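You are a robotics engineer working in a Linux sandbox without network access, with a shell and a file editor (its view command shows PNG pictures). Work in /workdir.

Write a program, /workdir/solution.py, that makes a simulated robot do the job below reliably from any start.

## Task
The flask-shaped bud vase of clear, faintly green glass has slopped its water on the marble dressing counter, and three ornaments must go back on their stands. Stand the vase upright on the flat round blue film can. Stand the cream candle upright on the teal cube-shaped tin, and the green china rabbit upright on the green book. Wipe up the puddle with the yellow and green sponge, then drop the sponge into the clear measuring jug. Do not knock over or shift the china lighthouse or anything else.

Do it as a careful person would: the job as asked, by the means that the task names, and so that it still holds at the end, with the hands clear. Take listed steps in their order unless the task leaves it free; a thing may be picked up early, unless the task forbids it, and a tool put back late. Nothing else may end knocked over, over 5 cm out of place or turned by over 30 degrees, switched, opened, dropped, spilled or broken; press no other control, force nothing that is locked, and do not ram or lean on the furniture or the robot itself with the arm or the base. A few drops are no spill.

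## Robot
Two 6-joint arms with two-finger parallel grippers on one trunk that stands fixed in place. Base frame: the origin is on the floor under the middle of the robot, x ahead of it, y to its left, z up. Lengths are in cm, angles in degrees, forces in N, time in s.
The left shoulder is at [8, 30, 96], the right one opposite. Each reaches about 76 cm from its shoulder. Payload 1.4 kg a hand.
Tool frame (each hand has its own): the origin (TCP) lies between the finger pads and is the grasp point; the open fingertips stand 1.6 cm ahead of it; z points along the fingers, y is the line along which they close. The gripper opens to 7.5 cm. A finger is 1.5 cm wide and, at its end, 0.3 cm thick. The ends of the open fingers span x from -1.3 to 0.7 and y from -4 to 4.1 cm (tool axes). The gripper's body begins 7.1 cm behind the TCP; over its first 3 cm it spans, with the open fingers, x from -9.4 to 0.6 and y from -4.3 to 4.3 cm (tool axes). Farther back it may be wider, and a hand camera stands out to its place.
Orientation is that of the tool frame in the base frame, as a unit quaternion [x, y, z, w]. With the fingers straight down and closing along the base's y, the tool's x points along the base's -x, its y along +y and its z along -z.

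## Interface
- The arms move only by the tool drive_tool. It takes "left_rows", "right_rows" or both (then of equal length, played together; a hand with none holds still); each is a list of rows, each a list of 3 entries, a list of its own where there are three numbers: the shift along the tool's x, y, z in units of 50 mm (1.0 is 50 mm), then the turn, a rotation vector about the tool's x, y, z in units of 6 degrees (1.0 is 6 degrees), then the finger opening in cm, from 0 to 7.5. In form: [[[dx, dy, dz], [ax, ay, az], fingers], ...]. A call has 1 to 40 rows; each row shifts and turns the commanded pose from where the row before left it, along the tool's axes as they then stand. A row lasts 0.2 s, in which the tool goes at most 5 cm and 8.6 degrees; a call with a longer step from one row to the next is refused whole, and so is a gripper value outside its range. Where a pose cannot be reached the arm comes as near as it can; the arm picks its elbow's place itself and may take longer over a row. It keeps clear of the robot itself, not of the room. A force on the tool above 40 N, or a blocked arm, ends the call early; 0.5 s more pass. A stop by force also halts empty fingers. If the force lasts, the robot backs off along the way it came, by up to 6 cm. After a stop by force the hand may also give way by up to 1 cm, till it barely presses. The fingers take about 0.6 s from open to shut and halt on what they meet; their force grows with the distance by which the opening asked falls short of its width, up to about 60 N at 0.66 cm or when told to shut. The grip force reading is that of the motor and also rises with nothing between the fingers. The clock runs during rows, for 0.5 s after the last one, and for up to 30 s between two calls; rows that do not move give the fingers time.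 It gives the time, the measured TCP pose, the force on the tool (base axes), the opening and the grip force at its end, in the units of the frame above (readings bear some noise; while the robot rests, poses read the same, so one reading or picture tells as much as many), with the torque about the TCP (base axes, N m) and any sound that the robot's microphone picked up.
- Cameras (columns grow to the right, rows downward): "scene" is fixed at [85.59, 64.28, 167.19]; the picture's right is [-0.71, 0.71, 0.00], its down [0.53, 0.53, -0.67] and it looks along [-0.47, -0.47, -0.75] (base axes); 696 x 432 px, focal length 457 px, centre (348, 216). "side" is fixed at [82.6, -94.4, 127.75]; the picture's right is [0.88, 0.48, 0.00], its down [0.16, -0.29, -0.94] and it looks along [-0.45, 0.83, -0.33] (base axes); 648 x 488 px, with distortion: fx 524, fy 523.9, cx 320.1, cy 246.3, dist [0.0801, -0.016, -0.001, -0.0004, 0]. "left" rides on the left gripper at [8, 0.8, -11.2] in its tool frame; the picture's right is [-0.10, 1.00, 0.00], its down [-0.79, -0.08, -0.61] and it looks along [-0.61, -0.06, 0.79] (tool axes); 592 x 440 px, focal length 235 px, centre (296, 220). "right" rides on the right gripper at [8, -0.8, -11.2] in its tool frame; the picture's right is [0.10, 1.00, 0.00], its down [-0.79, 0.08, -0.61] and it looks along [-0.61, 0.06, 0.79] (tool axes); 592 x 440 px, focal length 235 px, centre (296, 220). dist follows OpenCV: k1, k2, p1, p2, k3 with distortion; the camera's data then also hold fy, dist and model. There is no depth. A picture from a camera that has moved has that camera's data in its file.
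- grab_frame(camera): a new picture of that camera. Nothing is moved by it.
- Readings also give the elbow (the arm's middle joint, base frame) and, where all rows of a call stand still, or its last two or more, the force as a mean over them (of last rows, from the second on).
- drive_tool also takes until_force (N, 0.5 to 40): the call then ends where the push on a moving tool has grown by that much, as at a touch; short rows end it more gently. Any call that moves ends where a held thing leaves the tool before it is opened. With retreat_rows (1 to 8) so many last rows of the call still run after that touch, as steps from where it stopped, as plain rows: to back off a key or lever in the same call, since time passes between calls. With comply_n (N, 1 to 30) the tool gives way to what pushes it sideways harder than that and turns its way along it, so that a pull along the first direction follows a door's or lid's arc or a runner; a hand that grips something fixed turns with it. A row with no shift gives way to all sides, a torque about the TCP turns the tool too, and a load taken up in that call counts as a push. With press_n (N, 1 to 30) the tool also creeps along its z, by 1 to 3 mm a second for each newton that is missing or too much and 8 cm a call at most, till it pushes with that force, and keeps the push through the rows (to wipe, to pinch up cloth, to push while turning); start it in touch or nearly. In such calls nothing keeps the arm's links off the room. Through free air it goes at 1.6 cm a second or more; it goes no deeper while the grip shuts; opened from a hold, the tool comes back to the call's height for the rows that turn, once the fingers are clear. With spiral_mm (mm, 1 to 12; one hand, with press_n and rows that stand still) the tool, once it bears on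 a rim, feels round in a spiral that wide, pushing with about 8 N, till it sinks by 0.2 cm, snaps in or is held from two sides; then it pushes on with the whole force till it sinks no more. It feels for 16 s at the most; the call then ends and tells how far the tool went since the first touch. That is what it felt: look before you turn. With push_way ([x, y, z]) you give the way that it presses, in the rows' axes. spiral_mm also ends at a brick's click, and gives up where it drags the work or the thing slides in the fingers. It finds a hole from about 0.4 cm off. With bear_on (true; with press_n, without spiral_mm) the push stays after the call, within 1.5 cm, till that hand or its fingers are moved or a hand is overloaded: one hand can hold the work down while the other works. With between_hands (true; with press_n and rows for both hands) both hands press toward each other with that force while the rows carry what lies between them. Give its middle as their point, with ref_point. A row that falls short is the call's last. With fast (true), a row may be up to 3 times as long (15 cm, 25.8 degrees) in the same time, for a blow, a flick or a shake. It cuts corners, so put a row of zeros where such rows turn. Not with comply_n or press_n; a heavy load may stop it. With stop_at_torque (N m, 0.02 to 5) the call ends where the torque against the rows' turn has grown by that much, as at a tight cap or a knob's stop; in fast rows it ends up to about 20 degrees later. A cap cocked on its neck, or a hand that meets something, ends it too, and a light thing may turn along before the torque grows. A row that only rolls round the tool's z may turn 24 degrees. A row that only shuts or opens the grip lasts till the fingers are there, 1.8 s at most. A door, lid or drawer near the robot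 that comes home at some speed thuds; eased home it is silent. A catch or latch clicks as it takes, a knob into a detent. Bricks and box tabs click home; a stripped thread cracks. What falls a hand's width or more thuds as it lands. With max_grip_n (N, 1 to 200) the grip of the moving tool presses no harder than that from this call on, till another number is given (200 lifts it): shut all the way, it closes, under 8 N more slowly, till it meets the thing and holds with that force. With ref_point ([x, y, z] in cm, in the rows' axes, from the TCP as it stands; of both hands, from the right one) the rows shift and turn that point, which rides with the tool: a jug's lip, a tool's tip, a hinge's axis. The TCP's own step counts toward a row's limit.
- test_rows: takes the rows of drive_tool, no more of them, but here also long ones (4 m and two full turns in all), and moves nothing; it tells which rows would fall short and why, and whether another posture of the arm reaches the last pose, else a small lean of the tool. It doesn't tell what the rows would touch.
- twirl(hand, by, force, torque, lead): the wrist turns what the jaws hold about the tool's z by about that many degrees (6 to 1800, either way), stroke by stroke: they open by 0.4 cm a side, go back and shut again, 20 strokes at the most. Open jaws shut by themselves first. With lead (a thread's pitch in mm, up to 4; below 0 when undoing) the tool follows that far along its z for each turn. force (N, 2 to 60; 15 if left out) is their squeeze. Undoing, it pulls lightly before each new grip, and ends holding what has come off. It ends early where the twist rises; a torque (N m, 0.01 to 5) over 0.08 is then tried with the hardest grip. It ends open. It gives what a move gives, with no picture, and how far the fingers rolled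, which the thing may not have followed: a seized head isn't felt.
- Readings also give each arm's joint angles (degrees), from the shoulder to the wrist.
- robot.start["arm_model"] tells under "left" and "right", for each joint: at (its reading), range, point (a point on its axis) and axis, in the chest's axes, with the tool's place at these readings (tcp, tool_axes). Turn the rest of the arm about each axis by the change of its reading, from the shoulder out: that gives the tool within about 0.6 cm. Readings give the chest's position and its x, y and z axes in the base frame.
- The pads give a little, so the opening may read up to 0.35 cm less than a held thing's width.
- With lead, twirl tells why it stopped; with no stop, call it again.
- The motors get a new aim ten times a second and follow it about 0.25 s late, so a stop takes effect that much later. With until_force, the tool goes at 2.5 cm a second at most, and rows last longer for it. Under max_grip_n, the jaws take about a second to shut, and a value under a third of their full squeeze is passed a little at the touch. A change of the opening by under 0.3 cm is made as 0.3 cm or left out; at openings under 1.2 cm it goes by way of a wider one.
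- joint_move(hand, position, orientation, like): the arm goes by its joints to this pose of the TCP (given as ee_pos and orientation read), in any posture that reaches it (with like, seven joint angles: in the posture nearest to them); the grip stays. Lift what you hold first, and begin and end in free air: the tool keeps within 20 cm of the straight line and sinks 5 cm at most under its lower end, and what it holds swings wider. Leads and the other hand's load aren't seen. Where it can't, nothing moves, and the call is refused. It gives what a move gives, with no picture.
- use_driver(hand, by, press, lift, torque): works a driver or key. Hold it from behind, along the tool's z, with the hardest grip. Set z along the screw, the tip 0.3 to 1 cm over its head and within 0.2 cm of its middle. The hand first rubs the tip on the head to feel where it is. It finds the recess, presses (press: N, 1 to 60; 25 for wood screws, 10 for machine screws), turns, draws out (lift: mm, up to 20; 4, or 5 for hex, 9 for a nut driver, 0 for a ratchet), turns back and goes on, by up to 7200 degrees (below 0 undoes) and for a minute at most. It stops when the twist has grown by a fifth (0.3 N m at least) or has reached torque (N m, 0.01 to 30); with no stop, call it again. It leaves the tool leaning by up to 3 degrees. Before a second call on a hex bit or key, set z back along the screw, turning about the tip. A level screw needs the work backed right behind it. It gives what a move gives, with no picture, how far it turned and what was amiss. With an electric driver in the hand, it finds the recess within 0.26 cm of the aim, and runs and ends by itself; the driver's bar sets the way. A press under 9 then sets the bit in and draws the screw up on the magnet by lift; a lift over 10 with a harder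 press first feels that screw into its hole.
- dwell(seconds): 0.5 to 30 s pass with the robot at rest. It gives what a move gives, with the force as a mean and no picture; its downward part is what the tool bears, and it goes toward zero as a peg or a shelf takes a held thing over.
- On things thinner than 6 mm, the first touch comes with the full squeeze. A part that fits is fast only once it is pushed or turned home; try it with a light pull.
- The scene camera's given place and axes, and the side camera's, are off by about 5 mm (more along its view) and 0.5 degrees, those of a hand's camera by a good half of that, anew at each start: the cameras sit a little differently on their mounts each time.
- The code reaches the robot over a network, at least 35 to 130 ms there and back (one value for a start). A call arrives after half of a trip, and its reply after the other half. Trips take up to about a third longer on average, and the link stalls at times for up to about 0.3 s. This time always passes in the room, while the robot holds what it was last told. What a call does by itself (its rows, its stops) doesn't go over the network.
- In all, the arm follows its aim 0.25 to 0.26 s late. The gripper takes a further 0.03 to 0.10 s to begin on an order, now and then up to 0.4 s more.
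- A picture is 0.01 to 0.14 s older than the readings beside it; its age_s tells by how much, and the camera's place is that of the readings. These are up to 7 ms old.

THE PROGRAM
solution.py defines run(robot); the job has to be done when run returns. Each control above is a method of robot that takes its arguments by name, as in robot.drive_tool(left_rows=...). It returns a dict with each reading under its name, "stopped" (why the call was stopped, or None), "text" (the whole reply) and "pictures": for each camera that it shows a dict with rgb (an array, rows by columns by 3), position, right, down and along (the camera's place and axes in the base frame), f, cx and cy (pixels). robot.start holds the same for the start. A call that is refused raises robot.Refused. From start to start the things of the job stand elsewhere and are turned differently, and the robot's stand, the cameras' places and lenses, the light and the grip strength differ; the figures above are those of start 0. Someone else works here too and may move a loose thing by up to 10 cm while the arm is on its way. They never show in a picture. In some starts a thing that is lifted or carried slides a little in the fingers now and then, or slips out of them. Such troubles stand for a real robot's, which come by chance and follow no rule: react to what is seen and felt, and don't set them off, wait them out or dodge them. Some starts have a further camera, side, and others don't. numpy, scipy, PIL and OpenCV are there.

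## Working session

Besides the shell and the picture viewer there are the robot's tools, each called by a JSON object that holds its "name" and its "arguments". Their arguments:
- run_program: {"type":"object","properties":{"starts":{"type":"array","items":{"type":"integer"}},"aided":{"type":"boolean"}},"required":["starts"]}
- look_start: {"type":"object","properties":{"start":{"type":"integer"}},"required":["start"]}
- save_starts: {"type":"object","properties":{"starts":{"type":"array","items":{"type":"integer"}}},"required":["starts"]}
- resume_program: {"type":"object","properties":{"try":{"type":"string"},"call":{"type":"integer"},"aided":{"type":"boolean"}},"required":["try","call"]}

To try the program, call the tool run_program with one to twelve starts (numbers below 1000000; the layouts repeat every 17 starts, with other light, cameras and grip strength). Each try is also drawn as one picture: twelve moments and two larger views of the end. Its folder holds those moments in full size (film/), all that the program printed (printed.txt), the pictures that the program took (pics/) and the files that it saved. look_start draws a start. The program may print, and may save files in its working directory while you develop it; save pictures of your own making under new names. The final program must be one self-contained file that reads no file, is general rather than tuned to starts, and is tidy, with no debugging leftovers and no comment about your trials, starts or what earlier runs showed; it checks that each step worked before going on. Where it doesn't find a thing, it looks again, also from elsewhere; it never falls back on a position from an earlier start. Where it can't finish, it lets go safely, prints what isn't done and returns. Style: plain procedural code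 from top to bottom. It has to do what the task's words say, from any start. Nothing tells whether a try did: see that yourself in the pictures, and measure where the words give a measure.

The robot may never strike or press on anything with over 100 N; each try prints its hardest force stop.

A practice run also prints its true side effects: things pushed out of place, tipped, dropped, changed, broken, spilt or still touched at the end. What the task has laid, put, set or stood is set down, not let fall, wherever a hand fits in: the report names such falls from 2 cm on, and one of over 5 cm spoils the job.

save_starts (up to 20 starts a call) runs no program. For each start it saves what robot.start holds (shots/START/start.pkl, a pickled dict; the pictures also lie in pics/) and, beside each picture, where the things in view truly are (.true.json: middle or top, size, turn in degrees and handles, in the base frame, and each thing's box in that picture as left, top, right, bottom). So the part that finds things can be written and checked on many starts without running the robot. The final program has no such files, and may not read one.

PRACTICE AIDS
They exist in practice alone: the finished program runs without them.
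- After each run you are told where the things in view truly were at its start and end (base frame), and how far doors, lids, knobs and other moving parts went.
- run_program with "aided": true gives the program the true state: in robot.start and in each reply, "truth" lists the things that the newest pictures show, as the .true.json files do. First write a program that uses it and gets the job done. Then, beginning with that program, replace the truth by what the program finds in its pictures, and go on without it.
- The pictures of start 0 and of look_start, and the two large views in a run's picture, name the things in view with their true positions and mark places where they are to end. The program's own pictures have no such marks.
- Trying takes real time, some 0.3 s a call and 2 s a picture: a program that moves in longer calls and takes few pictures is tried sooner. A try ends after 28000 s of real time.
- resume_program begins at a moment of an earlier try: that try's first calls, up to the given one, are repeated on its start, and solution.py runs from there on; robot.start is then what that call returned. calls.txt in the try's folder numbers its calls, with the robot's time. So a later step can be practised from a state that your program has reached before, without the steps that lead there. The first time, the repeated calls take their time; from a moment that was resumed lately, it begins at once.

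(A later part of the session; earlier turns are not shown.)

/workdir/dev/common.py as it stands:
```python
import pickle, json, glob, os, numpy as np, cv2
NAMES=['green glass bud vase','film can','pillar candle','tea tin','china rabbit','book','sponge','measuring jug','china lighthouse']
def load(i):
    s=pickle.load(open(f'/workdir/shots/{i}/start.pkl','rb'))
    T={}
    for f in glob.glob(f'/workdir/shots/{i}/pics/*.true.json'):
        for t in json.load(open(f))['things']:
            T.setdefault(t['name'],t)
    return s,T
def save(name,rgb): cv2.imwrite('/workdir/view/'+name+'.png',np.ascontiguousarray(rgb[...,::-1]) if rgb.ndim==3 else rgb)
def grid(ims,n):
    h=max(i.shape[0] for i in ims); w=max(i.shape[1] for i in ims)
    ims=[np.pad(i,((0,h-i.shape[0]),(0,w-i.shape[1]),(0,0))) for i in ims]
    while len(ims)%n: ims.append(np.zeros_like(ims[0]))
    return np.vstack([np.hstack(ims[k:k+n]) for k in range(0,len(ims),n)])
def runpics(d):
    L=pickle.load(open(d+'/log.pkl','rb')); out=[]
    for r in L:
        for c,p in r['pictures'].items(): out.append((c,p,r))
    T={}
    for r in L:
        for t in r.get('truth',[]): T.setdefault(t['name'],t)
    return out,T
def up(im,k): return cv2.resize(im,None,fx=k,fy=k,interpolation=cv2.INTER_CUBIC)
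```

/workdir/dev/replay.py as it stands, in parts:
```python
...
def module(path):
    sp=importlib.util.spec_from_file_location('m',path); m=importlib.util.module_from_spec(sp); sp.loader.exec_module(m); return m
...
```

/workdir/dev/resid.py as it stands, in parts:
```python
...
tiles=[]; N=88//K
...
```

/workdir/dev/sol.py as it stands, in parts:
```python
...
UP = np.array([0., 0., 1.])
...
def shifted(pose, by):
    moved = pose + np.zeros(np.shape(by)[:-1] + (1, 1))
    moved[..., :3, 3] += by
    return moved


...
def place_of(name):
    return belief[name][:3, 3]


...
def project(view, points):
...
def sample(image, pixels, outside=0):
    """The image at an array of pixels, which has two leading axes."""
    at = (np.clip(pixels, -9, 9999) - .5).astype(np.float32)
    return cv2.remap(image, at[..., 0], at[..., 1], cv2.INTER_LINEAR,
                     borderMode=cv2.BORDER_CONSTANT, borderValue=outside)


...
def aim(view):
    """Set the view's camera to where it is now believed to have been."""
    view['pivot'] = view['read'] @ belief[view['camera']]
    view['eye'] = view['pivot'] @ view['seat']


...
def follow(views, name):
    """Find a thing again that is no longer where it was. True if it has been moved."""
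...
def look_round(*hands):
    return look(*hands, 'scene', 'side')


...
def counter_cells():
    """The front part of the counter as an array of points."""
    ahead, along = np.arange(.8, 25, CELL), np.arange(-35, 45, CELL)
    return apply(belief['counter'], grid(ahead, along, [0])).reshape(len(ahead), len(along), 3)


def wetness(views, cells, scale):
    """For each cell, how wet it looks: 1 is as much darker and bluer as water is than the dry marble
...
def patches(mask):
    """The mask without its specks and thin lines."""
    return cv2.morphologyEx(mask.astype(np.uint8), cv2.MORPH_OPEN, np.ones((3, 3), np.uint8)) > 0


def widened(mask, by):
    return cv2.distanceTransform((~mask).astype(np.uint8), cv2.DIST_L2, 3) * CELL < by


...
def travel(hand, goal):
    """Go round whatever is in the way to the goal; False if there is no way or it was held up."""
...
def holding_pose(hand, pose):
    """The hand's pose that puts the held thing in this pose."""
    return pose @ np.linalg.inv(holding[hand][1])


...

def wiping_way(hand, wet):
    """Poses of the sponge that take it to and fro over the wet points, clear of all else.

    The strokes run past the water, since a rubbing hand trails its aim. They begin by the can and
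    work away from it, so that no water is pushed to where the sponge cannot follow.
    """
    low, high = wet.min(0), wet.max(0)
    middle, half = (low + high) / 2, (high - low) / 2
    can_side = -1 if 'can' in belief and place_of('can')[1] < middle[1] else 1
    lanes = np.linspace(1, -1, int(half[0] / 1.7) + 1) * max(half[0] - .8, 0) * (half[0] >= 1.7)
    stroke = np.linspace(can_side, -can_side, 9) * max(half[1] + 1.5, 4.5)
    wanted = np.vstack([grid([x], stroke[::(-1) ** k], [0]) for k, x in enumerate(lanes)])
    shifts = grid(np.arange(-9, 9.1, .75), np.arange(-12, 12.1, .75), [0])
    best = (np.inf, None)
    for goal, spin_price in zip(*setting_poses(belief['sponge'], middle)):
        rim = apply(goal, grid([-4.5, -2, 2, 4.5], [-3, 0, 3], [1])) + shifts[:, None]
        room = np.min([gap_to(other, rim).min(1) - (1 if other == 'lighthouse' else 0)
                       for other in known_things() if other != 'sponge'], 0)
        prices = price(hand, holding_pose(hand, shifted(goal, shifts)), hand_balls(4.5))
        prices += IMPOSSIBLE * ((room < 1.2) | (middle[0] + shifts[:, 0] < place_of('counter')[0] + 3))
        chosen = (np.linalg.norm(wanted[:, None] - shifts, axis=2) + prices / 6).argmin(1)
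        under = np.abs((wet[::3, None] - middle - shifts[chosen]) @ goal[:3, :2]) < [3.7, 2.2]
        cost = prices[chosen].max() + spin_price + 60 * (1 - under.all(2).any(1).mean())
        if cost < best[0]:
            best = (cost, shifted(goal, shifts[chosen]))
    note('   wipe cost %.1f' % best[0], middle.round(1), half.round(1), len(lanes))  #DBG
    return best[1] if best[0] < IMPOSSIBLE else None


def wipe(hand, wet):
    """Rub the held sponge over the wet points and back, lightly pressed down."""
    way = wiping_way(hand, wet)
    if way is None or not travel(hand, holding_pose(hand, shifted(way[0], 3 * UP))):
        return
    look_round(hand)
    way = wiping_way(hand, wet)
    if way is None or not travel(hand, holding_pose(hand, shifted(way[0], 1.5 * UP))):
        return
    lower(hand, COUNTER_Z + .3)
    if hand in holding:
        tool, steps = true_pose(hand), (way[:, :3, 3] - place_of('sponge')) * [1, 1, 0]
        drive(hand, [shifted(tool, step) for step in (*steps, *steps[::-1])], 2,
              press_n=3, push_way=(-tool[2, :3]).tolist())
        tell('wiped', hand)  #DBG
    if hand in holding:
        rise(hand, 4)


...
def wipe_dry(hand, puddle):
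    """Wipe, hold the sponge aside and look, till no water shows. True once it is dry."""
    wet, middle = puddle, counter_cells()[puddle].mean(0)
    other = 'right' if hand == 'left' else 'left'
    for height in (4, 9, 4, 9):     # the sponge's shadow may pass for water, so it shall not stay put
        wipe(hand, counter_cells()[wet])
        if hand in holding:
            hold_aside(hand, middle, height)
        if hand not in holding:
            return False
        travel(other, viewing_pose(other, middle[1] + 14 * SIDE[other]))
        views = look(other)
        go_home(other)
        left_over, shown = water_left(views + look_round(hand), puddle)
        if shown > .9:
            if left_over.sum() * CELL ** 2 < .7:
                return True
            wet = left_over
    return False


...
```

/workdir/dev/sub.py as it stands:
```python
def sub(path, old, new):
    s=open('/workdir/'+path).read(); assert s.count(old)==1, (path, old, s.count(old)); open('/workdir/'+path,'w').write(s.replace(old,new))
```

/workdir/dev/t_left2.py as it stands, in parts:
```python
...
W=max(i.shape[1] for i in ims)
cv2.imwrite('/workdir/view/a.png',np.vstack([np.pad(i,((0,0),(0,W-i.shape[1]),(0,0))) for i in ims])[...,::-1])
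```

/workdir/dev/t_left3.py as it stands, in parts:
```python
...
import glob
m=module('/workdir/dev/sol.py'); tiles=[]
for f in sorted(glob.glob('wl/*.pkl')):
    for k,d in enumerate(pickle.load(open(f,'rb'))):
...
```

{"name": "run_program", "arguments": {"starts": [94,92,102,76], "aided": true}}

```text
start 94: the program ran to its end; ended at 251 s after 212 calls; force stops 0; side effects: none; picture: runs/026_start94/film.png
truly, at the start (base frame, cm): green glass bud vase middle [65.2, 4.8, 87.5], turned -107.0 degrees; film can middle [65.0, 17.0, 82.0], turned 0.0 degrees; pillar candle middle [50.1, -10.7, 86.0], turned 80.0 degrees; tea tin middle [62.8, -22.9, 85.0], turned 108.0 degrees; china rabbit middle [51.2, -24.9, 86.0], turned -67.0 degrees; book middle [55.7, -43.4, 82.3], turned -40.0 degrees; sponge middle [49.5, 25.0, 82.7]; measuring jug middle [58.7, 46.3, 88.3], turned 88.0 degrees; china lighthouse middle [59.1, -10.5, 87.3], turned 160.0 degrees; photo scanner scan key middle [75.0, -21.0, 86.4], slid to -0.0 (shut 0.0, open 0.4); mounted photo middle [75.5, -36.0, 81.1], turned -93.0 degrees; penlight battery middle [77.0, 29.8, 82.1], turned 0.0 degrees; penlight battery middle [77.0, 33.8, 82.1], turned 0.0 degrees; battery tray middle [77.0, 36.0, 81.6], turned -90.0 degrees; penlight battery middle [77.0, 37.8, 82.1], turned 0.0 degrees; penlight battery middle [77.0, 41.8, 82.1], turned 0.0 degrees
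truly, at the end (base frame, cm): green glass bud vase middle [65.4, 17.3, 89.4], turned -107.0 degrees; film can middle [65.0, 17.0, 82.0], turned 0.0 degrees; pillar candle middle [63.3, -22.8, 94.0], turned 81.0 degrees; tea tin middle [62.8, -22.9, 85.0], turned 108.0 degrees; china rabbit middle [55.2, -43.6, 88.5], turned -76.0 degrees; book middle [55.7, -43.4, 82.3], turned -40.0 degrees; sponge middle [59.0, 44.0, 86.2]; measuring jug middle [58.7, 46.3, 88.3], turned 88.0 degrees; china lighthouse middle [59.1, -10.5, 87.3], turned 160.0 degrees
truly, parts that move: photo scanner scan key slides from 0 (shut) to 4 (open) mm: -0 at the start, -0 to -0 on the way, -0 at the end; keepsakes top drawer slides from 0 (shut) to 360 (open) mm: 0 at the start, 0 to 0 on the way, 0 at the end; photo scanner lamp carriage slides from 0 (shut) to 230 (open) mm: 0 at the start, 0 to 0 on the way, 0 at the end; photo scanner lid turns from 0 (shut) to 100 (open) degrees: -0 at the start, -0 to -0 on the way, -0 at the end; moisture meter power key slides from 0 (shut) to 4 (open) mm: -0 at the start, -0 to -0 on the way, -0 at the end; packing top drawer slides from 0 (shut) to 360 (open) mm: 0 at the start, 0 to 0 on the way, 0 at the end
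All done.
calls 213 cpu 69 sim 248.7

start 92: the program ran to its end; ended at 269 s after 217 calls; force stops 0; side effects: none; picture: runs/026_start92/film.png
truly, at the start (base frame, cm): green glass bud vase middle [54.4, -12.8, 87.5], turned 109.0 degrees; film can middle [53.9, 9.9, 82.0], turned 178.0 degrees; pillar candle middle [40.9, -9.8, 86.0], turned -97.0 degrees; tea tin middle [52.9, -30.4, 85.0], turned 170.0 degrees; china rabbit middle [40.2, -26.8, 86.0], turned -159.0 degrees; book middle [48.4, -49.6, 82.3], turned 48.0 degrees; sponge middle [41.6, 24.3, 82.7]; measuring jug middle [42.2, 48.4, 88.3], turned 144.0 degrees; china lighthouse middle [56.2, -3.2, 87.3], turned 168.0 degrees; penlight battery middle [67.0, 29.8, 82.1], turned 0.0 degrees; penlight battery middle [67.0, 33.8, 82.1], turned 0.0 degrees; battery tray middle [67.0, 36.0, 81.6], turned -90.0 degrees; penlight battery middle [67.0, 37.8, 82.1], turned 0.0 degrees; penlight battery middle [67.0, 41.8, 82.1], turned 0.0 degrees; certificate card middle [66.0, 15.0, 81.2], turned -86.0 degrees; photo scanner scan key middle [65.0, -21.0, 86.4], slid to -0.0 (shut 0.0, open 0.4)
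truly, at the end (base frame, cm): green glass bud vase middle [54.0, 10.4, 89.4], turned 119.0 degrees; film can middle [53.9, 9.9, 82.0], turned 177.0 degrees; pillar candle middle [53.2, -30.7, 94.0], turned -98.0 degrees; tea tin middle [52.9, -30.4, 85.0], turned 170.0 degrees; china rabbit middle [48.9, -50.2, 88.5], turned -160.0 degrees; book middle [48.4, -49.6, 82.3], turned 48.0 degrees; sponge middle [43.2, 48.1, 86.2]; measuring jug middle [42.2, 48.4, 88.3], turned 144.0 degrees; china lighthouse middle [56.2, -3.2, 87.3], turned 168.0 degrees
truly, parts that move: photo scanner scan key slides from 0 (shut) to 4 (open) mm: -0 at the start, -0 to -0 on the way, -0 at the end; photo scanner lamp carriage slides from 0 (shut) to 230 (open) mm: 0 at the start, 0 to 0 on the way, 0 at the end; keepsakes top drawer slides from 0 (shut) to 360 (open) mm: 0 at the start, 0 to 0 on the way, 0 at the end; photo scanner lid turns from 0 (shut) to 100 (open) degrees: -0 at the start, -0 to -0 on the way, -0 at the end; keepsakes second drawer slides from 0 (shut) to 360 (open) mm: 0 at the start, 0 to 0 on the way, 0 at the end; hair dryer switch turns from 0 (shut) to 100 (open) degrees: 0 at the start, 0 to 0 on the way, 0 at the end; packing top drawer slides from 0 (shut) to 360 (open) mm: 0 at the start, 0 to 0 on the way, 0 at the end; moisture meter power key slides from 0 (shut) to 4 (open) mm: -0 at the start, -0 to -0 on the way, -0 at the end
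All done.
calls 218 cpu 69 sim 266.2

start 102: the program ran to its end; ended at 276 s after 224 calls; force stops 0; side effects: none; picture: runs/026_start102/film.png
truly, at the start (base frame, cm): green glass bud vase middle [55.5, -2.7, 87.5], turned 150.0 degrees; film can middle [55.0, 12.0, 82.0], turned 0.0 degrees; pillar candle middle [44.4, -14.3, 86.0], turned -180.0 degrees; tea tin middle [53.9, -28.8, 85.0], turned -175.0 degrees; china rabbit middle [38.6, -26.2, 86.0], turned -32.0 degrees; book middle [46.7, -47.0, 82.3], turned 122.0 degrees; sponge middle [40.9, 20.4, 82.7]; measuring jug middle [50.8, 41.3, 88.3], turned 162.0 degrees; china lighthouse middle [53.1, -18.7, 87.3], turned 111.0 degrees; photo scanner scan key middle [65.0, -26.0, 86.4], slid to -0.0 (shut 0.0, open 0.4); penny coin middle [48.0, 59.0, 81.5], turned -78.0 degrees; penlight battery middle [67.0, 28.8, 82.1], turned 0.0 degrees; penlight battery middle [67.0, 32.8, 82.1], turned 0.0 degrees; mounted photo middle [65.5, -41.0, 81.1], turned -93.0 degrees; battery tray middle [67.0, 31.0, 81.6], turned -90.0 degrees; nickel coin middle [52.6, 59.2, 81.5], turned 8.0 degrees
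truly, at the end (base frame, cm): green glass bud vase middle [55.4, 12.1, 89.4], turned 150.0 degrees; film can middle [55.0, 12.0, 82.0], turned 0.0 degrees; pillar candle middle [54.3, -29.2, 94.0], turned -179.0 degrees; tea tin middle [53.9, -28.8, 85.0], turned -175.0 degrees; china rabbit middle [46.5, -47.0, 88.5], turned -58.0 degrees; book middle [46.7, -47.0, 82.3], turned 122.0 degrees; sponge middle [51.6, 40.3, 86.2]; measuring jug middle [50.8, 41.3, 88.3], turned 162.0 degrees; china lighthouse middle [53.1, -18.7, 87.3], turned 111.0 degrees; penny coin middle [48.0, 59.0, 81.5], turned -78.0 degrees; photo scanner scan key middle [65.0, -26.0, 86.4], slid to -0.0 (shut 0.0, open 0.4)
truly, parts that move: photo scanner scan key slides from 0 (shut) to 4 (open) mm: -0 at the start, -0 to -0 on the way, -0 at the end; photo scanner lamp carriage slides from 0 (shut) to 230 (open) mm: 0 at the start, 0 to 0 on the way, 0 at the end; keepsakes top drawer slides from 0 (shut) to 360 (open) mm: 0 at the start, 0 to 0 on the way, 0 at the end; photo scanner lid turns from 0 (shut) to 100 (open) degrees: -0 at the start, -0 to -0 on the way, -0 at the end; packing top drawer slides from 0 (shut) to 360 (open) mm: 0 at the start, 0 to 0 on the way, 0 at the end; hair dryer switch turns from 0 (shut) to 100 (open) degrees: 0 at the start, 0 to 0 on the way, 0 at the end
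[64]    FAIL close_in candle
All done.
calls 225 cpu 74 sim 273.7

start 76: the program ran to its end; ended at 259 s after 217 calls; force stops 0; side effects: none; picture: runs/026_start76/film.png
truly, at the start (base frame, cm): green glass bud vase middle [59.9, 0.8, 87.5], turned -5.0 degrees; film can middle [59.1, 15.4, 82.0], turned 86.0 degrees; pillar candle middle [44.1, -5.6, 86.0], turned 166.0 degrees; tea tin middle [59.1, -20.5, 85.0], turned -2.0 degrees; china rabbit middle [47.4, -22.4, 86.0], turned -25.0 degrees; book middle [46.7, -50.8, 82.3], turned -52.0 degrees; sponge middle [45.1, 31.9, 82.7]; measuring jug middle [52.1, 46.5, 88.3], turned 174.0 degrees; china lighthouse middle [53.4, -11.3, 87.3], turned 87.0 degrees; photo scanner scan key middle [70.0, -21.0, 86.4], slid to -0.0 (shut 0.0, open 0.4); mounted photo middle [70.5, -36.0, 81.1], turned -93.0 degrees; penlight battery middle [72.0, 29.8, 82.1], turned 0.0 degrees; penlight battery middle [72.0, 33.8, 82.1], turned 0.0 degrees; battery tray middle [72.0, 36.0, 81.6], turned -90.0 degrees; penlight battery middle [72.0, 37.8, 82.1], turned 0.0 degrees; penlight battery middle [72.0, 41.8, 82.1], turned 0.0 degrees
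truly, at the end (base frame, cm): green glass bud vase middle [60.0, 15.2, 89.4], turned -1.0 degrees; film can middle [59.1, 15.4, 82.0], turned 86.0 degrees; pillar candle middle [60.2, -20.4, 94.0], turned 166.0 degrees; tea tin middle [59.1, -20.5, 85.0], turned -1.0 degrees; china rabbit middle [46.4, -50.3, 88.5], turned -26.0 degrees; book middle [46.7, -50.8, 82.3], turned -52.0 degrees; sponge middle [53.6, 46.2, 86.2]; measuring jug middle [52.1, 46.5, 88.3], turned 174.0 degrees; china lighthouse middle [53.4, -11.3, 87.3], turned 87.0 degrees
truly, parts that move: photo scanner scan key slides from 0 (shut) to 4 (open) mm: -0 at the start, -0 to -0 on the way, -0 at the end; photo scanner lamp carriage slides from 0 (shut) to 230 (open) mm: 0 at the start, 0 to 0 on the way, 0 at the end; keepsakes top drawer slides from 0 (shut) to 360 (open) mm: 0 at the start, 0 to 0 on the way, 0 at the end; photo scanner lid turns from 0 (shut) to 100 (open) degrees: -0 at the start, -0 to -0 on the way, -0 at the end; moisture meter power key slides from 0 (shut) to 4 (open) mm: -0 at the start, -0 to -0 on the way, -0 at the end; packing top drawer slides from 0 (shut) to 360 (open) mm: 0 at the start, 0 to 0 on the way, 0 at the end
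All done.
calls 218 cpu 66 sim 255.9
```

```bash
cd /workdir && cp dev/final_v2.py solution.py && K=20 python3 dev/resid.py view/resid.png '026_*'; grep -h -E "wipe|water left|wiped" runs/026_*/notes.txt | cut -c1-160; cd dev; cat > t_left4.py <<'E'
from replay import *
import glob
m=module('/workdir/dev/sol.py'); tiles=[]
for f in sorted(glob.glob('wl/*.pkl')):
    for k,d in enumerate(pickle.load(open(f,'rb'))[:1]):
        for name in ('belief','memory','reading','holding'): getattr(m,name).clear(); getattr(m,name).update(d[name])
        cells=m.counter_cells(); wet,seen=m.wetness(d['views'],cells,2.5)
        print(f[3:-4],[[float(round((m.patches(wet>t)&m.widened(d['puddle'],b)).sum()/16,1)) for t in (.5,.4,.35,.3)] for b in (4,6)])
        i,j=np.argwhere(d['puddle']).mean(0).astype(int); sl=(slice(0,66),slice(j-44,j+44))
        v=[v for v in d['views'] if v['camera']=='scene'][0]
        top=m.sample(v['rgb'],m.project(v,cells)).astype('f4')[sl]
        top=np.clip((top/np.percentile(top.reshape(-1,3),70,axis=0)-1)*480+190,0,255).astype('u1')
        top=cv2.resize(top,None,fx=3,fy=3,interpolation=cv2.INTER_CUBIC)
        mk=cv2.resize((m.patches(wet>.33)&m.widened(d['puddle'],6))[sl].astype('u1'),None,fx=3,fy=3,interpolation=0)
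        cv2.drawContours(top,cv2.findContours(cv2.dilate(mk,np.ones((9,9))),0,1)[0],-1,(255,0,0),1)
        cv2.putText(top,f[3:-4],(3,12),0,.4,(0,0,255),1); tiles.append(top)
while len(tiles)%6: tiles.append(tiles[0]*0)
cv2.imwrite('/workdir/view/a.png',np.vstack([np.hstack(tiles[i:i+6]) for i in range(0,len(tiles),6)])[...,::-1])
E
python3 t_left4.py; pgrep -f mkwl
```

```text
[180]    wipe cost 2.1 [40.8  3.4 81. ] [4.4 4.1 0. ] 3
[185]    wipe cost 2.5 [40.8  3.4 81. ] [4.4 4.1 0. ] 3
[192]    wiped [43.26  6.45 84.23] w 3.7 g 8.3 F [5.8, -6.3, 4.4] true [43.5, 7.0, 82.7] tilt None foot 84.9
[201]    water left 0.0 seen 1.00
[175]    wipe cost 1.9 [45.6  8.7 81. ] [4.1 4.3 0. ] 3
[180]    wipe cost 1.9 [45.6  8.7 81. ] [4.1 4.3 0. ] 3
[185]    wiped [47.7  11.62 84.09] w 3.9 g 7.8 F [-4.9, -2.6, 5.6] true [48.1, 12.2, 82.7] tilt None foot 84.6
[194]    water left 0.0 seen 1.00
[174]    wipe cost 1.9 [40.9  9.2 81. ] [4.1 4.3 0. ] 3
[179]    wipe cost 2.0 [40.9  9.2 81. ] [4.1 4.3 0. ] 3
[185]    wiped [43.83 12.6  84.35] w 3.28 g 8.3 F [4.5, -4.7, 4.9] true [43.6, 12.9, 82.8] tilt None foot 85.0
[194]    water left 0.0 seen 1.00
[167]    wipe cost 3.5 [50.1  9.4 81. ] [4.1 4.4 0. ] 3
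[172]    wipe cost 3.5 [50.1  9.4 81. ] [4.1 4.4 0. ] 3
[179]    wiped [53.3  12.53 82.37] w 4.22 g 8.6 F [6.6, -4.7, 6.5] true [54.2, 10.4, 82.6] tilt None foot 84.4
[188]    water left 0.0 seen 1.00
016_start100005 [[0.0, 0.0, 0.0, 0.0], [0.0, 0.0, 0.0, 0.0]]
016_start130003 [[0.0, 0.0, 0.0, 0.0], [0.0, 0.0, 0.0, 0.0]]
016_start170007 [[0.0, 0.6, 1.3, 2.0], [0.0, 0.6, 1.3, 3.2]]
016_start180008 [[0.0, 0.0, 0.0, 0.0], [0.0, 0.0, 0.0, 0.0]]
016_start230012 [[0.0, 0.0, 0.0, 0.0], [0.0, 0.0, 0.0, 0.0]]
016_start260015 [[0.0, 0.0, 0.0, 0.0], [0.0, 0.0, 0.0, 0.0]]
016_start270016 [[7.3, 9.1, 9.9, 10.9], [7.3, 9.1, 10.0, 11.2]]
016_start310019 [[0.1, 0.3, 0.4, 0.5], [0.8, 2.0, 2.9, 3.8]]
016_start320020 [[0.0, 0.0, 0.0, 0.0], [0.0, 0.0, 0.0, 0.0]]
016_start350023 [[0.0, 0.0, 0.0, 0.0], [0.0, 0.0, 0.0, 0.0]]
016_start420029 [[0.0, 0.0, 0.0, 0.0], [0.0, 0.0, 0.0, 0.0]]
017_start100005 [[0.0, 0.0, 0.0, 0.0], [0.0, 0.0, 0.0, 0.0]]
017_start110001 [[0.0, 0.0, 0.0, 0.0], [0.0, 0.0, 0.0, 0.0]]
017_start160006 [[0.0, 0.0, 0.0, 0.0], [0.0, 0.0, 0.0, 0.0]]
017_start170007 [[0.0, 0.0, 0.0, 0.2], [0.0, 0.0, 0.6, 1.3]]
017_start260015 [[0.0, 0.0, 0.6, 1.2], [0.0, 0.0, 0.6, 1.2]]
017_start270016 [[0.0, 0.0, 0.0, 0.0], [0.0, 0.0, 0.0, 0.0]]
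017_start290018 [[0.0, 0.0, 0.0, 0.6], [0.0, 0.0, 0.0, 0.6]]
017_start320020 [[0.0, 0.0, 0.0, 0.0], [0.0, 0.0, 0.0, 0.0]]
019_start79 [[0.0, 0.0, 0.0, 0.0], [0.0, 0.0, 0.0, 0.0]]
023_start155642 [[0.0, 1.1, 2.1, 2.4], [0.0, 1.1, 2.1, 3.4]]
023_start260015 [[0.0, 0.0, 0.0, 0.0], [0.0, 0.0, 0.0, 0.0]]
025_start92 [[0.0, 0.0, 0.8, 1.7], [0.0, 0.0, 0.8, 1.7]]
025_start93 [[0.0, 0.0, 0.8, 2.4], [0.0, 0.0, 0.8, 2.4]]
025_start94 [[0.0, 0.0, 0.0, 0.0], [0.0, 0.0, 0.0, 0.0]]
025_start97 [[0.0, 0.0, 0.0, 0.0], [0.0, 0.0, 0.0, 0.1]]
12743
```

View /workdir/view/resid.png

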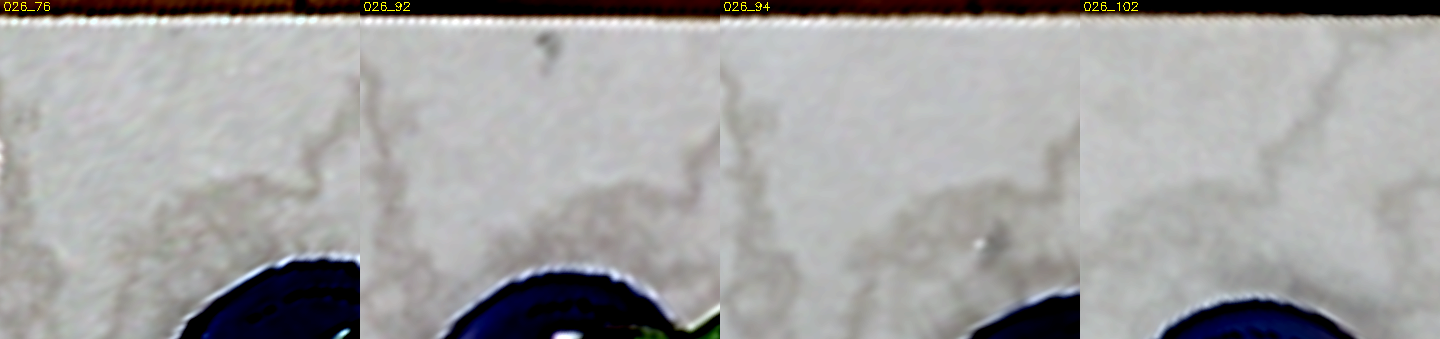

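View /workdir/view/a.png

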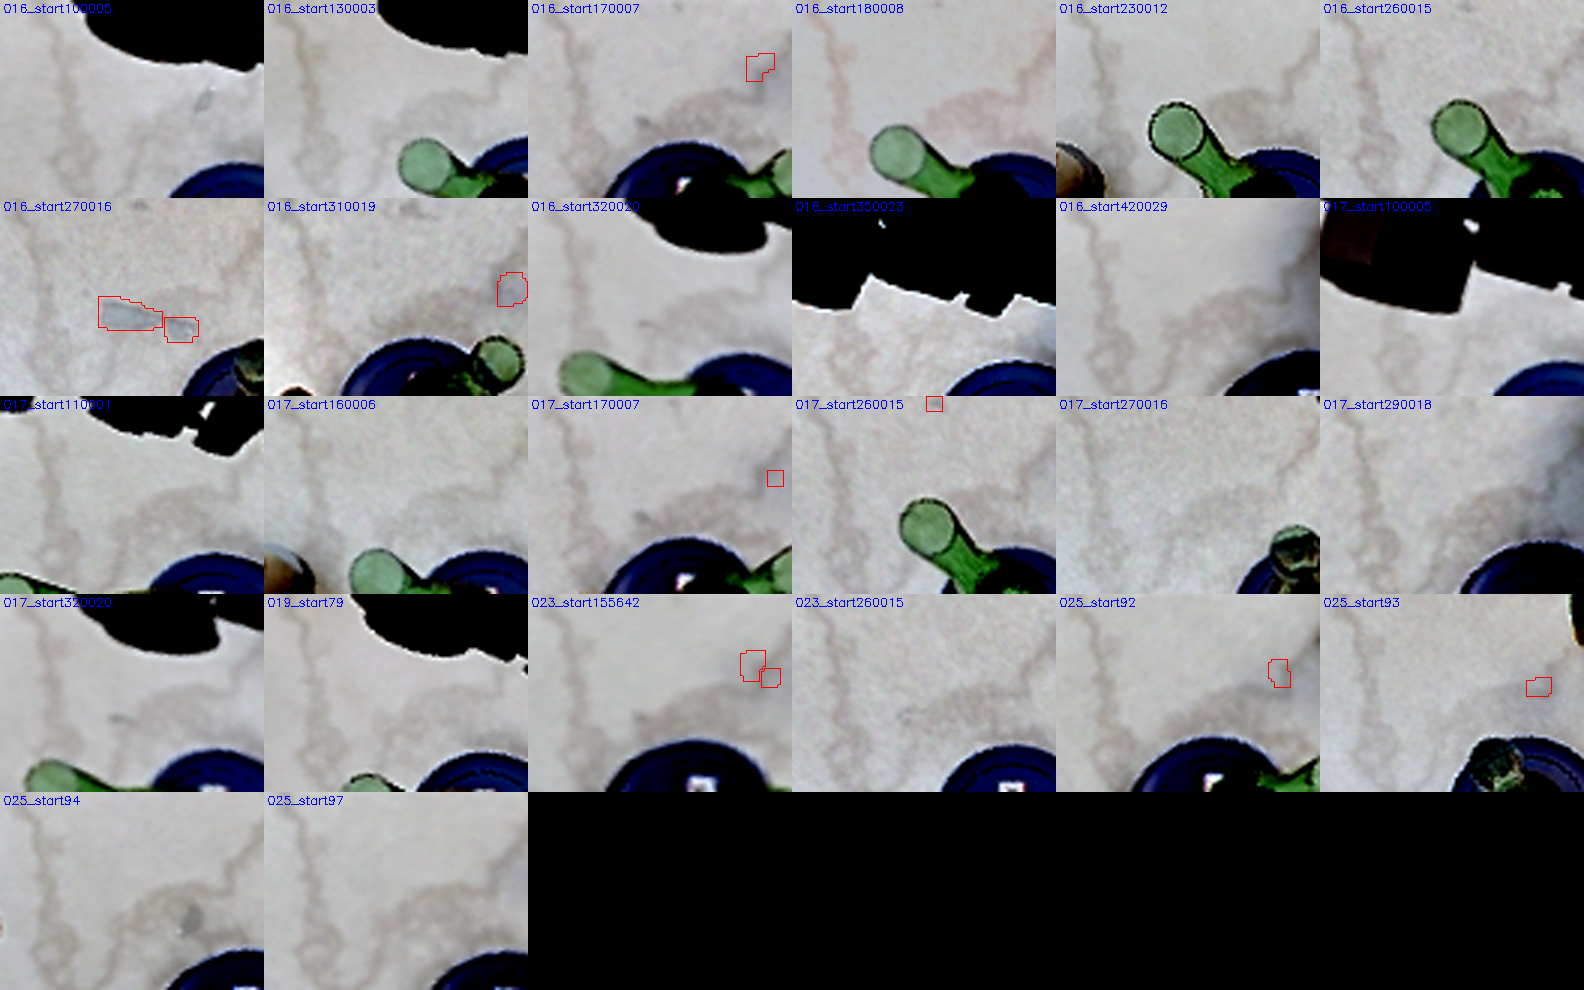

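```bash
cd /workdir/dev && pkill -f mkwl; sleep 1; pkill -f mkwl; cat > /tmp/e.py <<'E'
from sub import sub
sub('src/d_job.py','''def wiping_way(hand, wet):
''','''def wiping_way(hand, wet, corner):
''')
sub('src/d_job.py','''    The strokes run past the water, since a rubbing hand trails its aim. They begin by the can and
    work away from it, so that no water is pushed to where the sponge cannot follow.
''','''    They begin at the near right corner (-1) or the far left one (1), and the strokes run past the
    water, since a rubbing hand trails its aim.
''')
sub('src/d_job.py','''    can_side = -1 if 'can' in belief and place_of('can')[1] < middle[1] else 1
    lanes = np.linspace(1, -1, int(half[0] / 1.7) + 1) * max(half[0] - .8, 0) * (half[0] >= 1.7)
    stroke = np.linspace(can_side, -can_side, 9) * max(half[1] + 1.5, 4.5)
''','''    lanes = np.linspace(corner, -corner, int(half[0] / 1.7) + 1) * (half[0] - .8) * (half[0] >= 1.7)
    stroke = np.linspace(corner, -corner, 9) * max(half[1] + 1.5, 4.5)
''')
sub('src/d_job.py','''def wipe(hand, wet):
    """Rub the held sponge over the wet points and back, lightly pressed down."""
    way = wiping_way(hand, wet)
    if way is None or not travel(hand, holding_pose(hand, shifted(way[0], 3 * UP))):
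        return
    look_round(hand)
    way = wiping_way(hand, wet)
''','''def wipe(hand, wet, corner):
    """Rub the held sponge over the wet points from this corner and back, lightly pressed down."""
    way = wiping_way(hand, wet, corner)
    if way is None or not travel(hand, holding_pose(hand, shifted(way[0], 3 * UP))):
        return
    look_round(hand)
    way = wiping_way(hand, wet, corner)
''')
sub('src/d_job.py','''        wipe(hand, counter_cells()[wet])
''','''        for corner in (-1, 1):      # the second rub starts on what the first has pushed before it
            if hand in holding:
                wipe(hand, counter_cells()[wet], corner)
''')
E
PYTHONPATH=. python3 /tmp/e.py; cd ..; sh dev/build.sh; cp dev/sol.py solution.py; sed -n '/^def wiping_way/,/^def dropping_pose/p' dev/final.py; sed -n '/^def look(/,/^# ------/p' dev/final.py; grep -n "holding.pop\|del holding" dev/final.py
```

```text
def wiping_way(hand, wet, corner):
    """Poses of the sponge that take it to and fro over the wet points, clear of all else.

    They begin at the near right corner (-1) or the far left one (1), and the strokes run past the
    water, since a rubbing hand trails its aim.
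    """
    low, high = wet.min(0), wet.max(0)
    middle, half = (low + high) / 2, (high - low) / 2
    lanes = np.linspace(corner, -corner, int(half[0] / 1.7) + 1) * (half[0] - .8) * (half[0] >= 1.7)
    stroke = np.linspace(corner, -corner, 9) * max(half[1] + 1.5, 4.5)
    wanted = np.vstack([grid([x], stroke[::(-1) ** k], [0]) for k, x in enumerate(lanes)])
    shifts = grid(np.arange(-9, 9.1, .75), np.arange(-12, 12.1, .75), [0])
    best = (np.inf, None)
    for goal, spin_price in zip(*setting_poses(belief['sponge'], middle)):
        rim = apply(goal, grid([-4.5, -2, 2, 4.5], [-3, 0, 3], [1])) + shifts[:, None]
        room = np.min([gap_to(other, rim).min(1) - (1 if other == 'lighthouse' else 0)
                       for other in known_things() if other != 'sponge'], 0)
        prices = price(hand, holding_pose(hand, shifted(goal, shifts)), hand_balls(4.5))
        prices += IMPOSSIBLE * ((room < 1.2) | (middle[0] + shifts[:, 0] < place_of('counter')[0] + 3))
        chosen = (np.linalg.norm(wanted[:, None] - shifts, axis=2) + prices / 6).argmin(1)
        under = np.abs((wet[::3, None] - middle - shifts[chosen]) @ goal[:3, :2]) < [3.7, 2.2]
        cost = prices[chosen].max() + spin_price + 60 * (1 - under.all(2).any(1).mean())
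        if cost < best[0]:
            best = (cost, shifted(goal, shifts[chosen]))
    return best[1] if best[0] < IMPOSSIBLE else None


def wipe(hand, wet, corner):
    """Rub the held sponge over the wet points from this corner and back, lightly pressed down."""
    way = wiping_way(hand, wet, corner)
    if way is None or not travel(hand, holding_pose(hand, shifted(way[0], 3 * UP))):
        return
    look_round(hand)
    way = wiping_way(hand, wet, corner)
    if way is None or not travel(hand, holding_pose(hand, shifted(way[0], 1.5 * UP))):
        return
    lower(hand, COUNTER_Z + .3)
    if hand in holding:
        tool, steps = true_pose(hand), (way[:, :3, 3] - place_of('sponge')) * [1, 1, 0]
        drive(hand, [shifted(tool, step) for step in (*steps, *steps[::-1])], 2,
              press_n=3, push_way=(-tool[2, :3]).tolist())
    if hand in holding:
        rise(hand, 4)


def hold_aside(hand, spot, height):
    """Carry the sponge well to the hand's own side of the spot, so that the cameras can see there."""
    steps = grid(np.arange(-2, 5, 2), SIDE[hand] * np.arange(10, 23, 2), [height])
    poses = shifted(true_pose(hand), spot + steps - place_of('sponge'))
    prices = price(hand, poses, loaded_balls(hand)) - np.abs(steps[:, 1]) / 2
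    travel(hand, poses[prices.argmin()])


def wipe_dry(hand, puddle):
    """Wipe, hold the sponge aside and look, till no water shows. True once it is dry."""
    wet, middle = puddle, counter_cells()[puddle].mean(0)
    other = 'right' if hand == 'left' else 'left'
    for height in (4, 9, 4, 9):     # the sponge's shadow may pass for water, so it shall not stay put
        for corner in (-1, 1):      # the second rub starts on what the first has pushed before it
            if hand in holding:
                wipe(hand, counter_cells()[wet], corner)
        if hand in holding:
            hold_aside(hand, middle, height)
        if hand not in holding:
            return False
        travel(other, viewing_pose(other, middle[1] + 14 * SIDE[other]))
        views = look(other)
        go_home(other)
        left_over, shown = water_left(views + look_round(hand), puddle)
        if shown > .9:
            if left_over.sum() * CELL ** 2 < .7:
                return True
            wet = left_over
    return False


def dropping_pose(hand):
def look(*cameras):
    """Take pictures and bring the beliefs up to date."""
    views = grab(cameras)
    for name in known_things():
        doubt(name, (.06, .06, 0), 0)
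    settle(views)
    if len(views) > 1 and any([follow(views, name) for name in known_things() if not carried(name)]):
        settle(views)
    for hand in holding:
        track_held(hand, views)
    remember(views)
    return views


def look_round(*hands):
    return look(*hands, 'scene', 'side')


# ---------------------------------------------------------------- the puddle
1020:                del holding[hand]
1335:        holding.pop(hand, None)
1512:            del holding[hand]
```

{"name": "run_program", "arguments": {"starts": [94,92,100005,170007], "aided": true}}

```text
start 94: the program ran to its end; ended at 296 s after 232 calls; force stops 0; side effects: none; picture: runs/027_start94/film.png
truly, at the start (base frame, cm): green glass bud vase middle [65.2, 4.8, 87.5], turned -107.0 degrees; film can middle [65.0, 17.0, 82.0], turned 0.0 degrees; pillar candle middle [50.1, -10.7, 86.0], turned 80.0 degrees; tea tin middle [62.8, -22.9, 85.0], turned 108.0 degrees; china rabbit middle [51.2, -24.9, 86.0], turned -67.0 degrees; book middle [55.7, -43.4, 82.3], turned -40.0 degrees; sponge middle [49.5, 25.0, 82.7]; measuring jug middle [58.7, 46.3, 88.3], turned 88.0 degrees; china lighthouse middle [59.1, -10.5, 87.3], turned 160.0 degrees; photo scanner scan key middle [75.0, -21.0, 86.4], slid to -0.0 (shut 0.0, open 0.4); mounted photo middle [75.5, -36.0, 81.1], turned -93.0 degrees; penlight battery middle [77.0, 29.8, 82.1], turned 0.0 degrees; penlight battery middle [77.0, 33.8, 82.1], turned 0.0 degrees; battery tray middle [77.0, 36.0, 81.6], turned -90.0 degrees; penlight battery middle [77.0, 37.8, 82.1], turned 0.0 degrees; penlight battery middle [77.0, 41.8, 82.1], turned 0.0 degrees
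truly, at the end (base frame, cm): green glass bud vase middle [65.6, 17.1, 89.4], turned -107.0 degrees; film can middle [65.0, 17.0, 82.0], turned 0.0 degrees; pillar candle middle [63.2, -23.0, 94.0], turned 80.0 degrees; tea tin middle [62.8, -22.9, 85.0], turned 108.0 degrees; china rabbit middle [55.1, -43.6, 88.5], turned -76.0 degrees; book middle [55.7, -43.4, 82.3], turned -40.0 degrees; sponge middle [58.2, 43.4, 86.2]; measuring jug middle [58.7, 46.3, 88.3], turned 89.0 degrees; china lighthouse middle [59.1, -10.5, 87.3], turned 160.0 degrees
truly, parts that move: photo scanner scan key slides from 0 (shut) to 4 (open) mm: -0 at the start, -0 to -0 on the way, -0 at the end; keepsakes top drawer slides from 0 (shut) to 360 (open) mm: 0 at the start, 0 to 0 on the way, 0 at the end; photo scanner lamp carriage slides from 0 (shut) to 230 (open) mm: 0 at the start, 0 to 0 on the way, 0 at the end; photo scanner lid turns from 0 (shut) to 100 (open) degrees: -0 at the start, -0 to -0 on the way, -0 at the end; keepsakes second drawer slides from 0 (shut) to 360 (open) mm: 0 at the start, 0 to 0 on the way, 0 at the end; moisture meter power key slides from 0 (shut) to 4 (open) mm: -0 at the start, -0 to -0 on the way, -0 at the end; packing top drawer slides from 0 (shut) to 360 (open) mm: 0 at the start, 0 to 0 on the way, 0 at the end
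All done.
calls 233 cpu 82 sim 293.6

start 92: the program ran to its end; ended at 304 s after 225 calls; force stops 0; side effects: none; picture: runs/027_start92/film.png
truly, at the start (base frame, cm): green glass bud vase middle [54.4, -12.8, 87.5], turned 109.0 degrees; film can middle [53.9, 9.9, 82.0], turned 178.0 degrees; pillar candle middle [40.9, -9.8, 86.0], turned -97.0 degrees; tea tin middle [52.9, -30.4, 85.0], turned 170.0 degrees; china rabbit middle [40.2, -26.8, 86.0], turned -159.0 degrees; book middle [48.4, -49.6, 82.3], turned 48.0 degrees; sponge middle [41.6, 24.3, 82.7]; measuring jug middle [42.2, 48.4, 88.3], turned 144.0 degrees; china lighthouse middle [56.2, -3.2, 87.3], turned 168.0 degrees; penlight battery middle [67.0, 29.8, 82.1], turned 0.0 degrees; penlight battery middle [67.0, 33.8, 82.1], turned 0.0 degrees; battery tray middle [67.0, 36.0, 81.6], turned -90.0 degrees; penlight battery middle [67.0, 37.8, 82.1], turned 0.0 degrees; penlight battery middle [67.0, 41.8, 82.1], turned 0.0 degrees; certificate card middle [66.0, 15.0, 81.2], turned -86.0 degrees; photo scanner scan key middle [65.0, -21.0, 86.4], slid to -0.0 (shut 0.0, open 0.4)
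truly, at the end (base frame, cm): green glass bud vase middle [54.1, 10.7, 89.4], turned 119.0 degrees; film can middle [53.9, 9.9, 82.0], turned 177.0 degrees; pillar candle middle [53.1, -30.6, 94.0], turned -98.0 degrees; tea tin middle [52.9, -30.4, 85.0], turned 170.0 degrees; china rabbit middle [48.8, -49.9, 88.5], turned -159.0 degrees; book middle [48.4, -49.6, 82.3], turned 48.0 degrees; sponge middle [42.9, 46.9, 86.2]; measuring jug middle [42.2, 48.4, 88.3], turned 144.0 degrees; china lighthouse middle [56.2, -3.2, 87.3], turned 168.0 degrees
truly, parts that move: photo scanner scan key slides from 0 (shut) to 4 (open) mm: -0 at the start, -0 to -0 on the way, -0 at the end; photo scanner lamp carriage slides from 0 (shut) to 230 (open) mm: 0 at the start, 0 to 0 on the way, 0 at the end; keepsakes top drawer slides from 0 (shut) to 360 (open) mm: 0 at the start, 0 to 0 on the way, 0 at the end; photo scanner lid turns from 0 (shut) to 100 (open) degrees: -0 at the start, -0 to -0 on the way, -0 at the end; keepsakes second drawer slides from 0 (shut) to 360 (open) mm: 0 at the start, 0 to 0 on the way, 0 at the end; hair dryer switch turns from 0 (shut) to 100 (open) degrees: 0 at the start, 0 to 0 on the way, 0 at the end; packing top drawer slides from 0 (shut) to 360 (open) mm: 0 at the start, 0 to 0 on the way, 0 at the end; moisture meter power key slides from 0 (shut) to 4 (open) mm: -0 at the start, -0 to -0 on the way, -0 at the end
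All done.
calls 226 cpu 79 sim 301.1

start 100005: the program ran to its end; ended at 355 s after 265 calls; force stops 0; side effects: none; picture: runs/027_start100005/film.png
truly, at the start (base frame, cm): green glass bud vase middle [62.0, 5.4, 87.5], turned 93.0 degrees; film can middle [65.0, 17.0, 82.0], turned 0.0 degrees; pillar candle middle [54.6, -2.9, 86.0], turned 168.0 degrees; tea tin middle [63.0, -23.3, 85.0], turned 158.0 degrees; china rabbit middle [48.7, -21.5, 86.0], turned 84.0 degrees; book middle [57.8, -50.1, 82.3], turned -24.0 degrees; sponge middle [50.4, 25.2, 82.7]; measuring jug middle [54.5, 50.9, 88.3], turned 90.0 degrees; china lighthouse middle [63.4, -10.6, 87.3], turned 81.0 degrees; photo scanner scan key middle [75.0, -21.0, 86.4], slid to -0.0 (shut 0.0, open 0.4); mounted photo middle [75.5, -36.0, 81.1], turned -93.0 degrees; penlight battery middle [77.0, 29.8, 82.1], turned 0.0 degrees; penlight battery middle [77.0, 33.8, 82.1], turned 0.0 degrees; battery tray middle [77.0, 36.0, 81.6], turned -90.0 degrees; penlight battery middle [77.0, 37.8, 82.1], turned 0.0 degrees; penny coin middle [58.0, 64.0, 81.5], turned -78.0 degrees
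truly, at the end (base frame, cm): green glass bud vase middle [65.3, 17.2, 89.4], turned 92.0 degrees; film can middle [65.0, 17.0, 82.0], turned 0.0 degrees; pillar candle middle [63.6, -23.1, 94.0], turned 168.0 degrees; tea tin middle [63.0, -23.3, 85.0], turned 158.0 degrees; china rabbit middle [57.1, -50.7, 88.5], turned 77.0 degrees; book middle [57.8, -50.1, 82.3], turned -24.0 degrees; sponge middle [53.7, 48.8, 86.2]; measuring jug middle [54.5, 50.8, 88.3], turned 90.0 degrees; china lighthouse middle [63.4, -10.6, 87.3], turned 81.0 degrees
truly, parts that move: photo scanner scan key slides from 0 (shut) to 4 (open) mm: -0 at the start, -0 to -0 on the way, -0 at the end; keepsakes top drawer slides from 0 (shut) to 360 (open) mm: 0 at the start, 0 to 0 on the way, 0 at the end; photo scanner lamp carriage slides from 0 (shut) to 230 (open) mm: 0 at the start, 0 to 0 on the way, 0 at the end; photo scanner lid turns from 0 (shut) to 100 (open) degrees: -0 at the start, -0 to -0 on the way, -0 at the end; hair dryer switch turns from 0 (shut) to 100 (open) degrees: 0 at the start, 0 to 0 on the way, 0 at the end; packing top drawer slides from 0 (shut) to 360 (open) mm: 0 at the start, 0 to 0 on the way, 0 at the end; moisture meter power key slides from 0 (shut) to 4 (open) mm: -0 at the start, -0 to -0 on the way, -0 at the end
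All done.
calls 266 cpu 107 sim 351.7

start 170007: the program ran to its end; ended at 289 s after 226 calls; force stops 0; side effects: none; picture: runs/027_start170007/film.png
truly, at the start (base frame, cm): green glass bud vase middle [54.4, -12.8, 87.5], turned 109.0 degrees; film can middle [53.9, 9.9, 82.0], turned 178.0 degrees; pillar candle middle [40.9, -9.8, 86.0], turned -97.0 degrees; tea tin middle [52.9, -30.4, 85.0], turned 170.0 degrees; china rabbit middle [40.2, -26.8, 86.0], turned -159.0 degrees; book middle [48.4, -49.6, 82.3], turned 48.0 degrees; sponge middle [41.6, 24.3, 82.7]; measuring jug middle [42.2, 48.4, 88.3], turned 144.0 degrees; china lighthouse middle [56.2, -3.2, 87.3], turned 168.0 degrees; penlight battery middle [67.0, 29.8, 82.1], turned 0.0 degrees; penlight battery middle [67.0, 33.8, 82.1], turned 0.0 degrees; battery tray middle [67.0, 36.0, 81.6], turned -90.0 degrees; penlight battery middle [67.0, 37.8, 82.1], turned 0.0 degrees; penlight battery middle [67.0, 41.8, 82.1], turned 0.0 degrees; certificate card middle [66.0, 15.0, 81.2], turned -86.0 degrees; certificate card middle [66.0, 15.0, 81.1], turned -90.0 degrees
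truly, at the end (base frame, cm): green glass bud vase middle [54.3, 10.7, 89.4], turned 119.0 degrees; film can middle [53.9, 9.9, 82.0], turned 177.0 degrees; pillar candle middle [53.6, -30.7, 94.0], turned -98.0 degrees; tea tin middle [52.9, -30.4, 85.0], turned 170.0 degrees; china rabbit middle [48.6, -49.9, 88.5], turned -159.0 degrees; book middle [48.4, -49.6, 82.3], turned 48.0 degrees; sponge middle [43.4, 47.1, 86.2]; measuring jug middle [42.2, 48.4, 88.3], turned 144.0 degrees; china lighthouse middle [56.2, -3.2, 87.3], turned 168.0 degrees
truly, parts that move: photo scanner scan key slides from 0 (shut) to 4 (open) mm: -0 at the start, -0 to -0 on the way, -0 at the end; photo scanner lamp carriage slides from 0 (shut) to 230 (open) mm: 0 at the start, 0 to 0 on the way, 0 at the end; keepsakes top drawer slides from 0 (shut) to 360 (open) mm: 0 at the start, 0 to 0 on the way, 0 at the end; photo scanner lid turns from 0 (shut) to 100 (open) degrees: -0 at the start, -0 to -0 on the way, -0 at the end; hair dryer switch turns from 0 (shut) to 100 (open) degrees: 0 at the start, 0 to 0 on the way, 0 at the end; packing top drawer slides from 0 (shut) to 360 (open) mm: 0 at the start, 0 to 0 on the way, 0 at the end; moisture meter power key slides from 0 (shut) to 4 (open) mm: -0 at the start, -0 to -0 on the way, -0 at the end
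All done.
calls 227 cpu 75 sim 286.8
```

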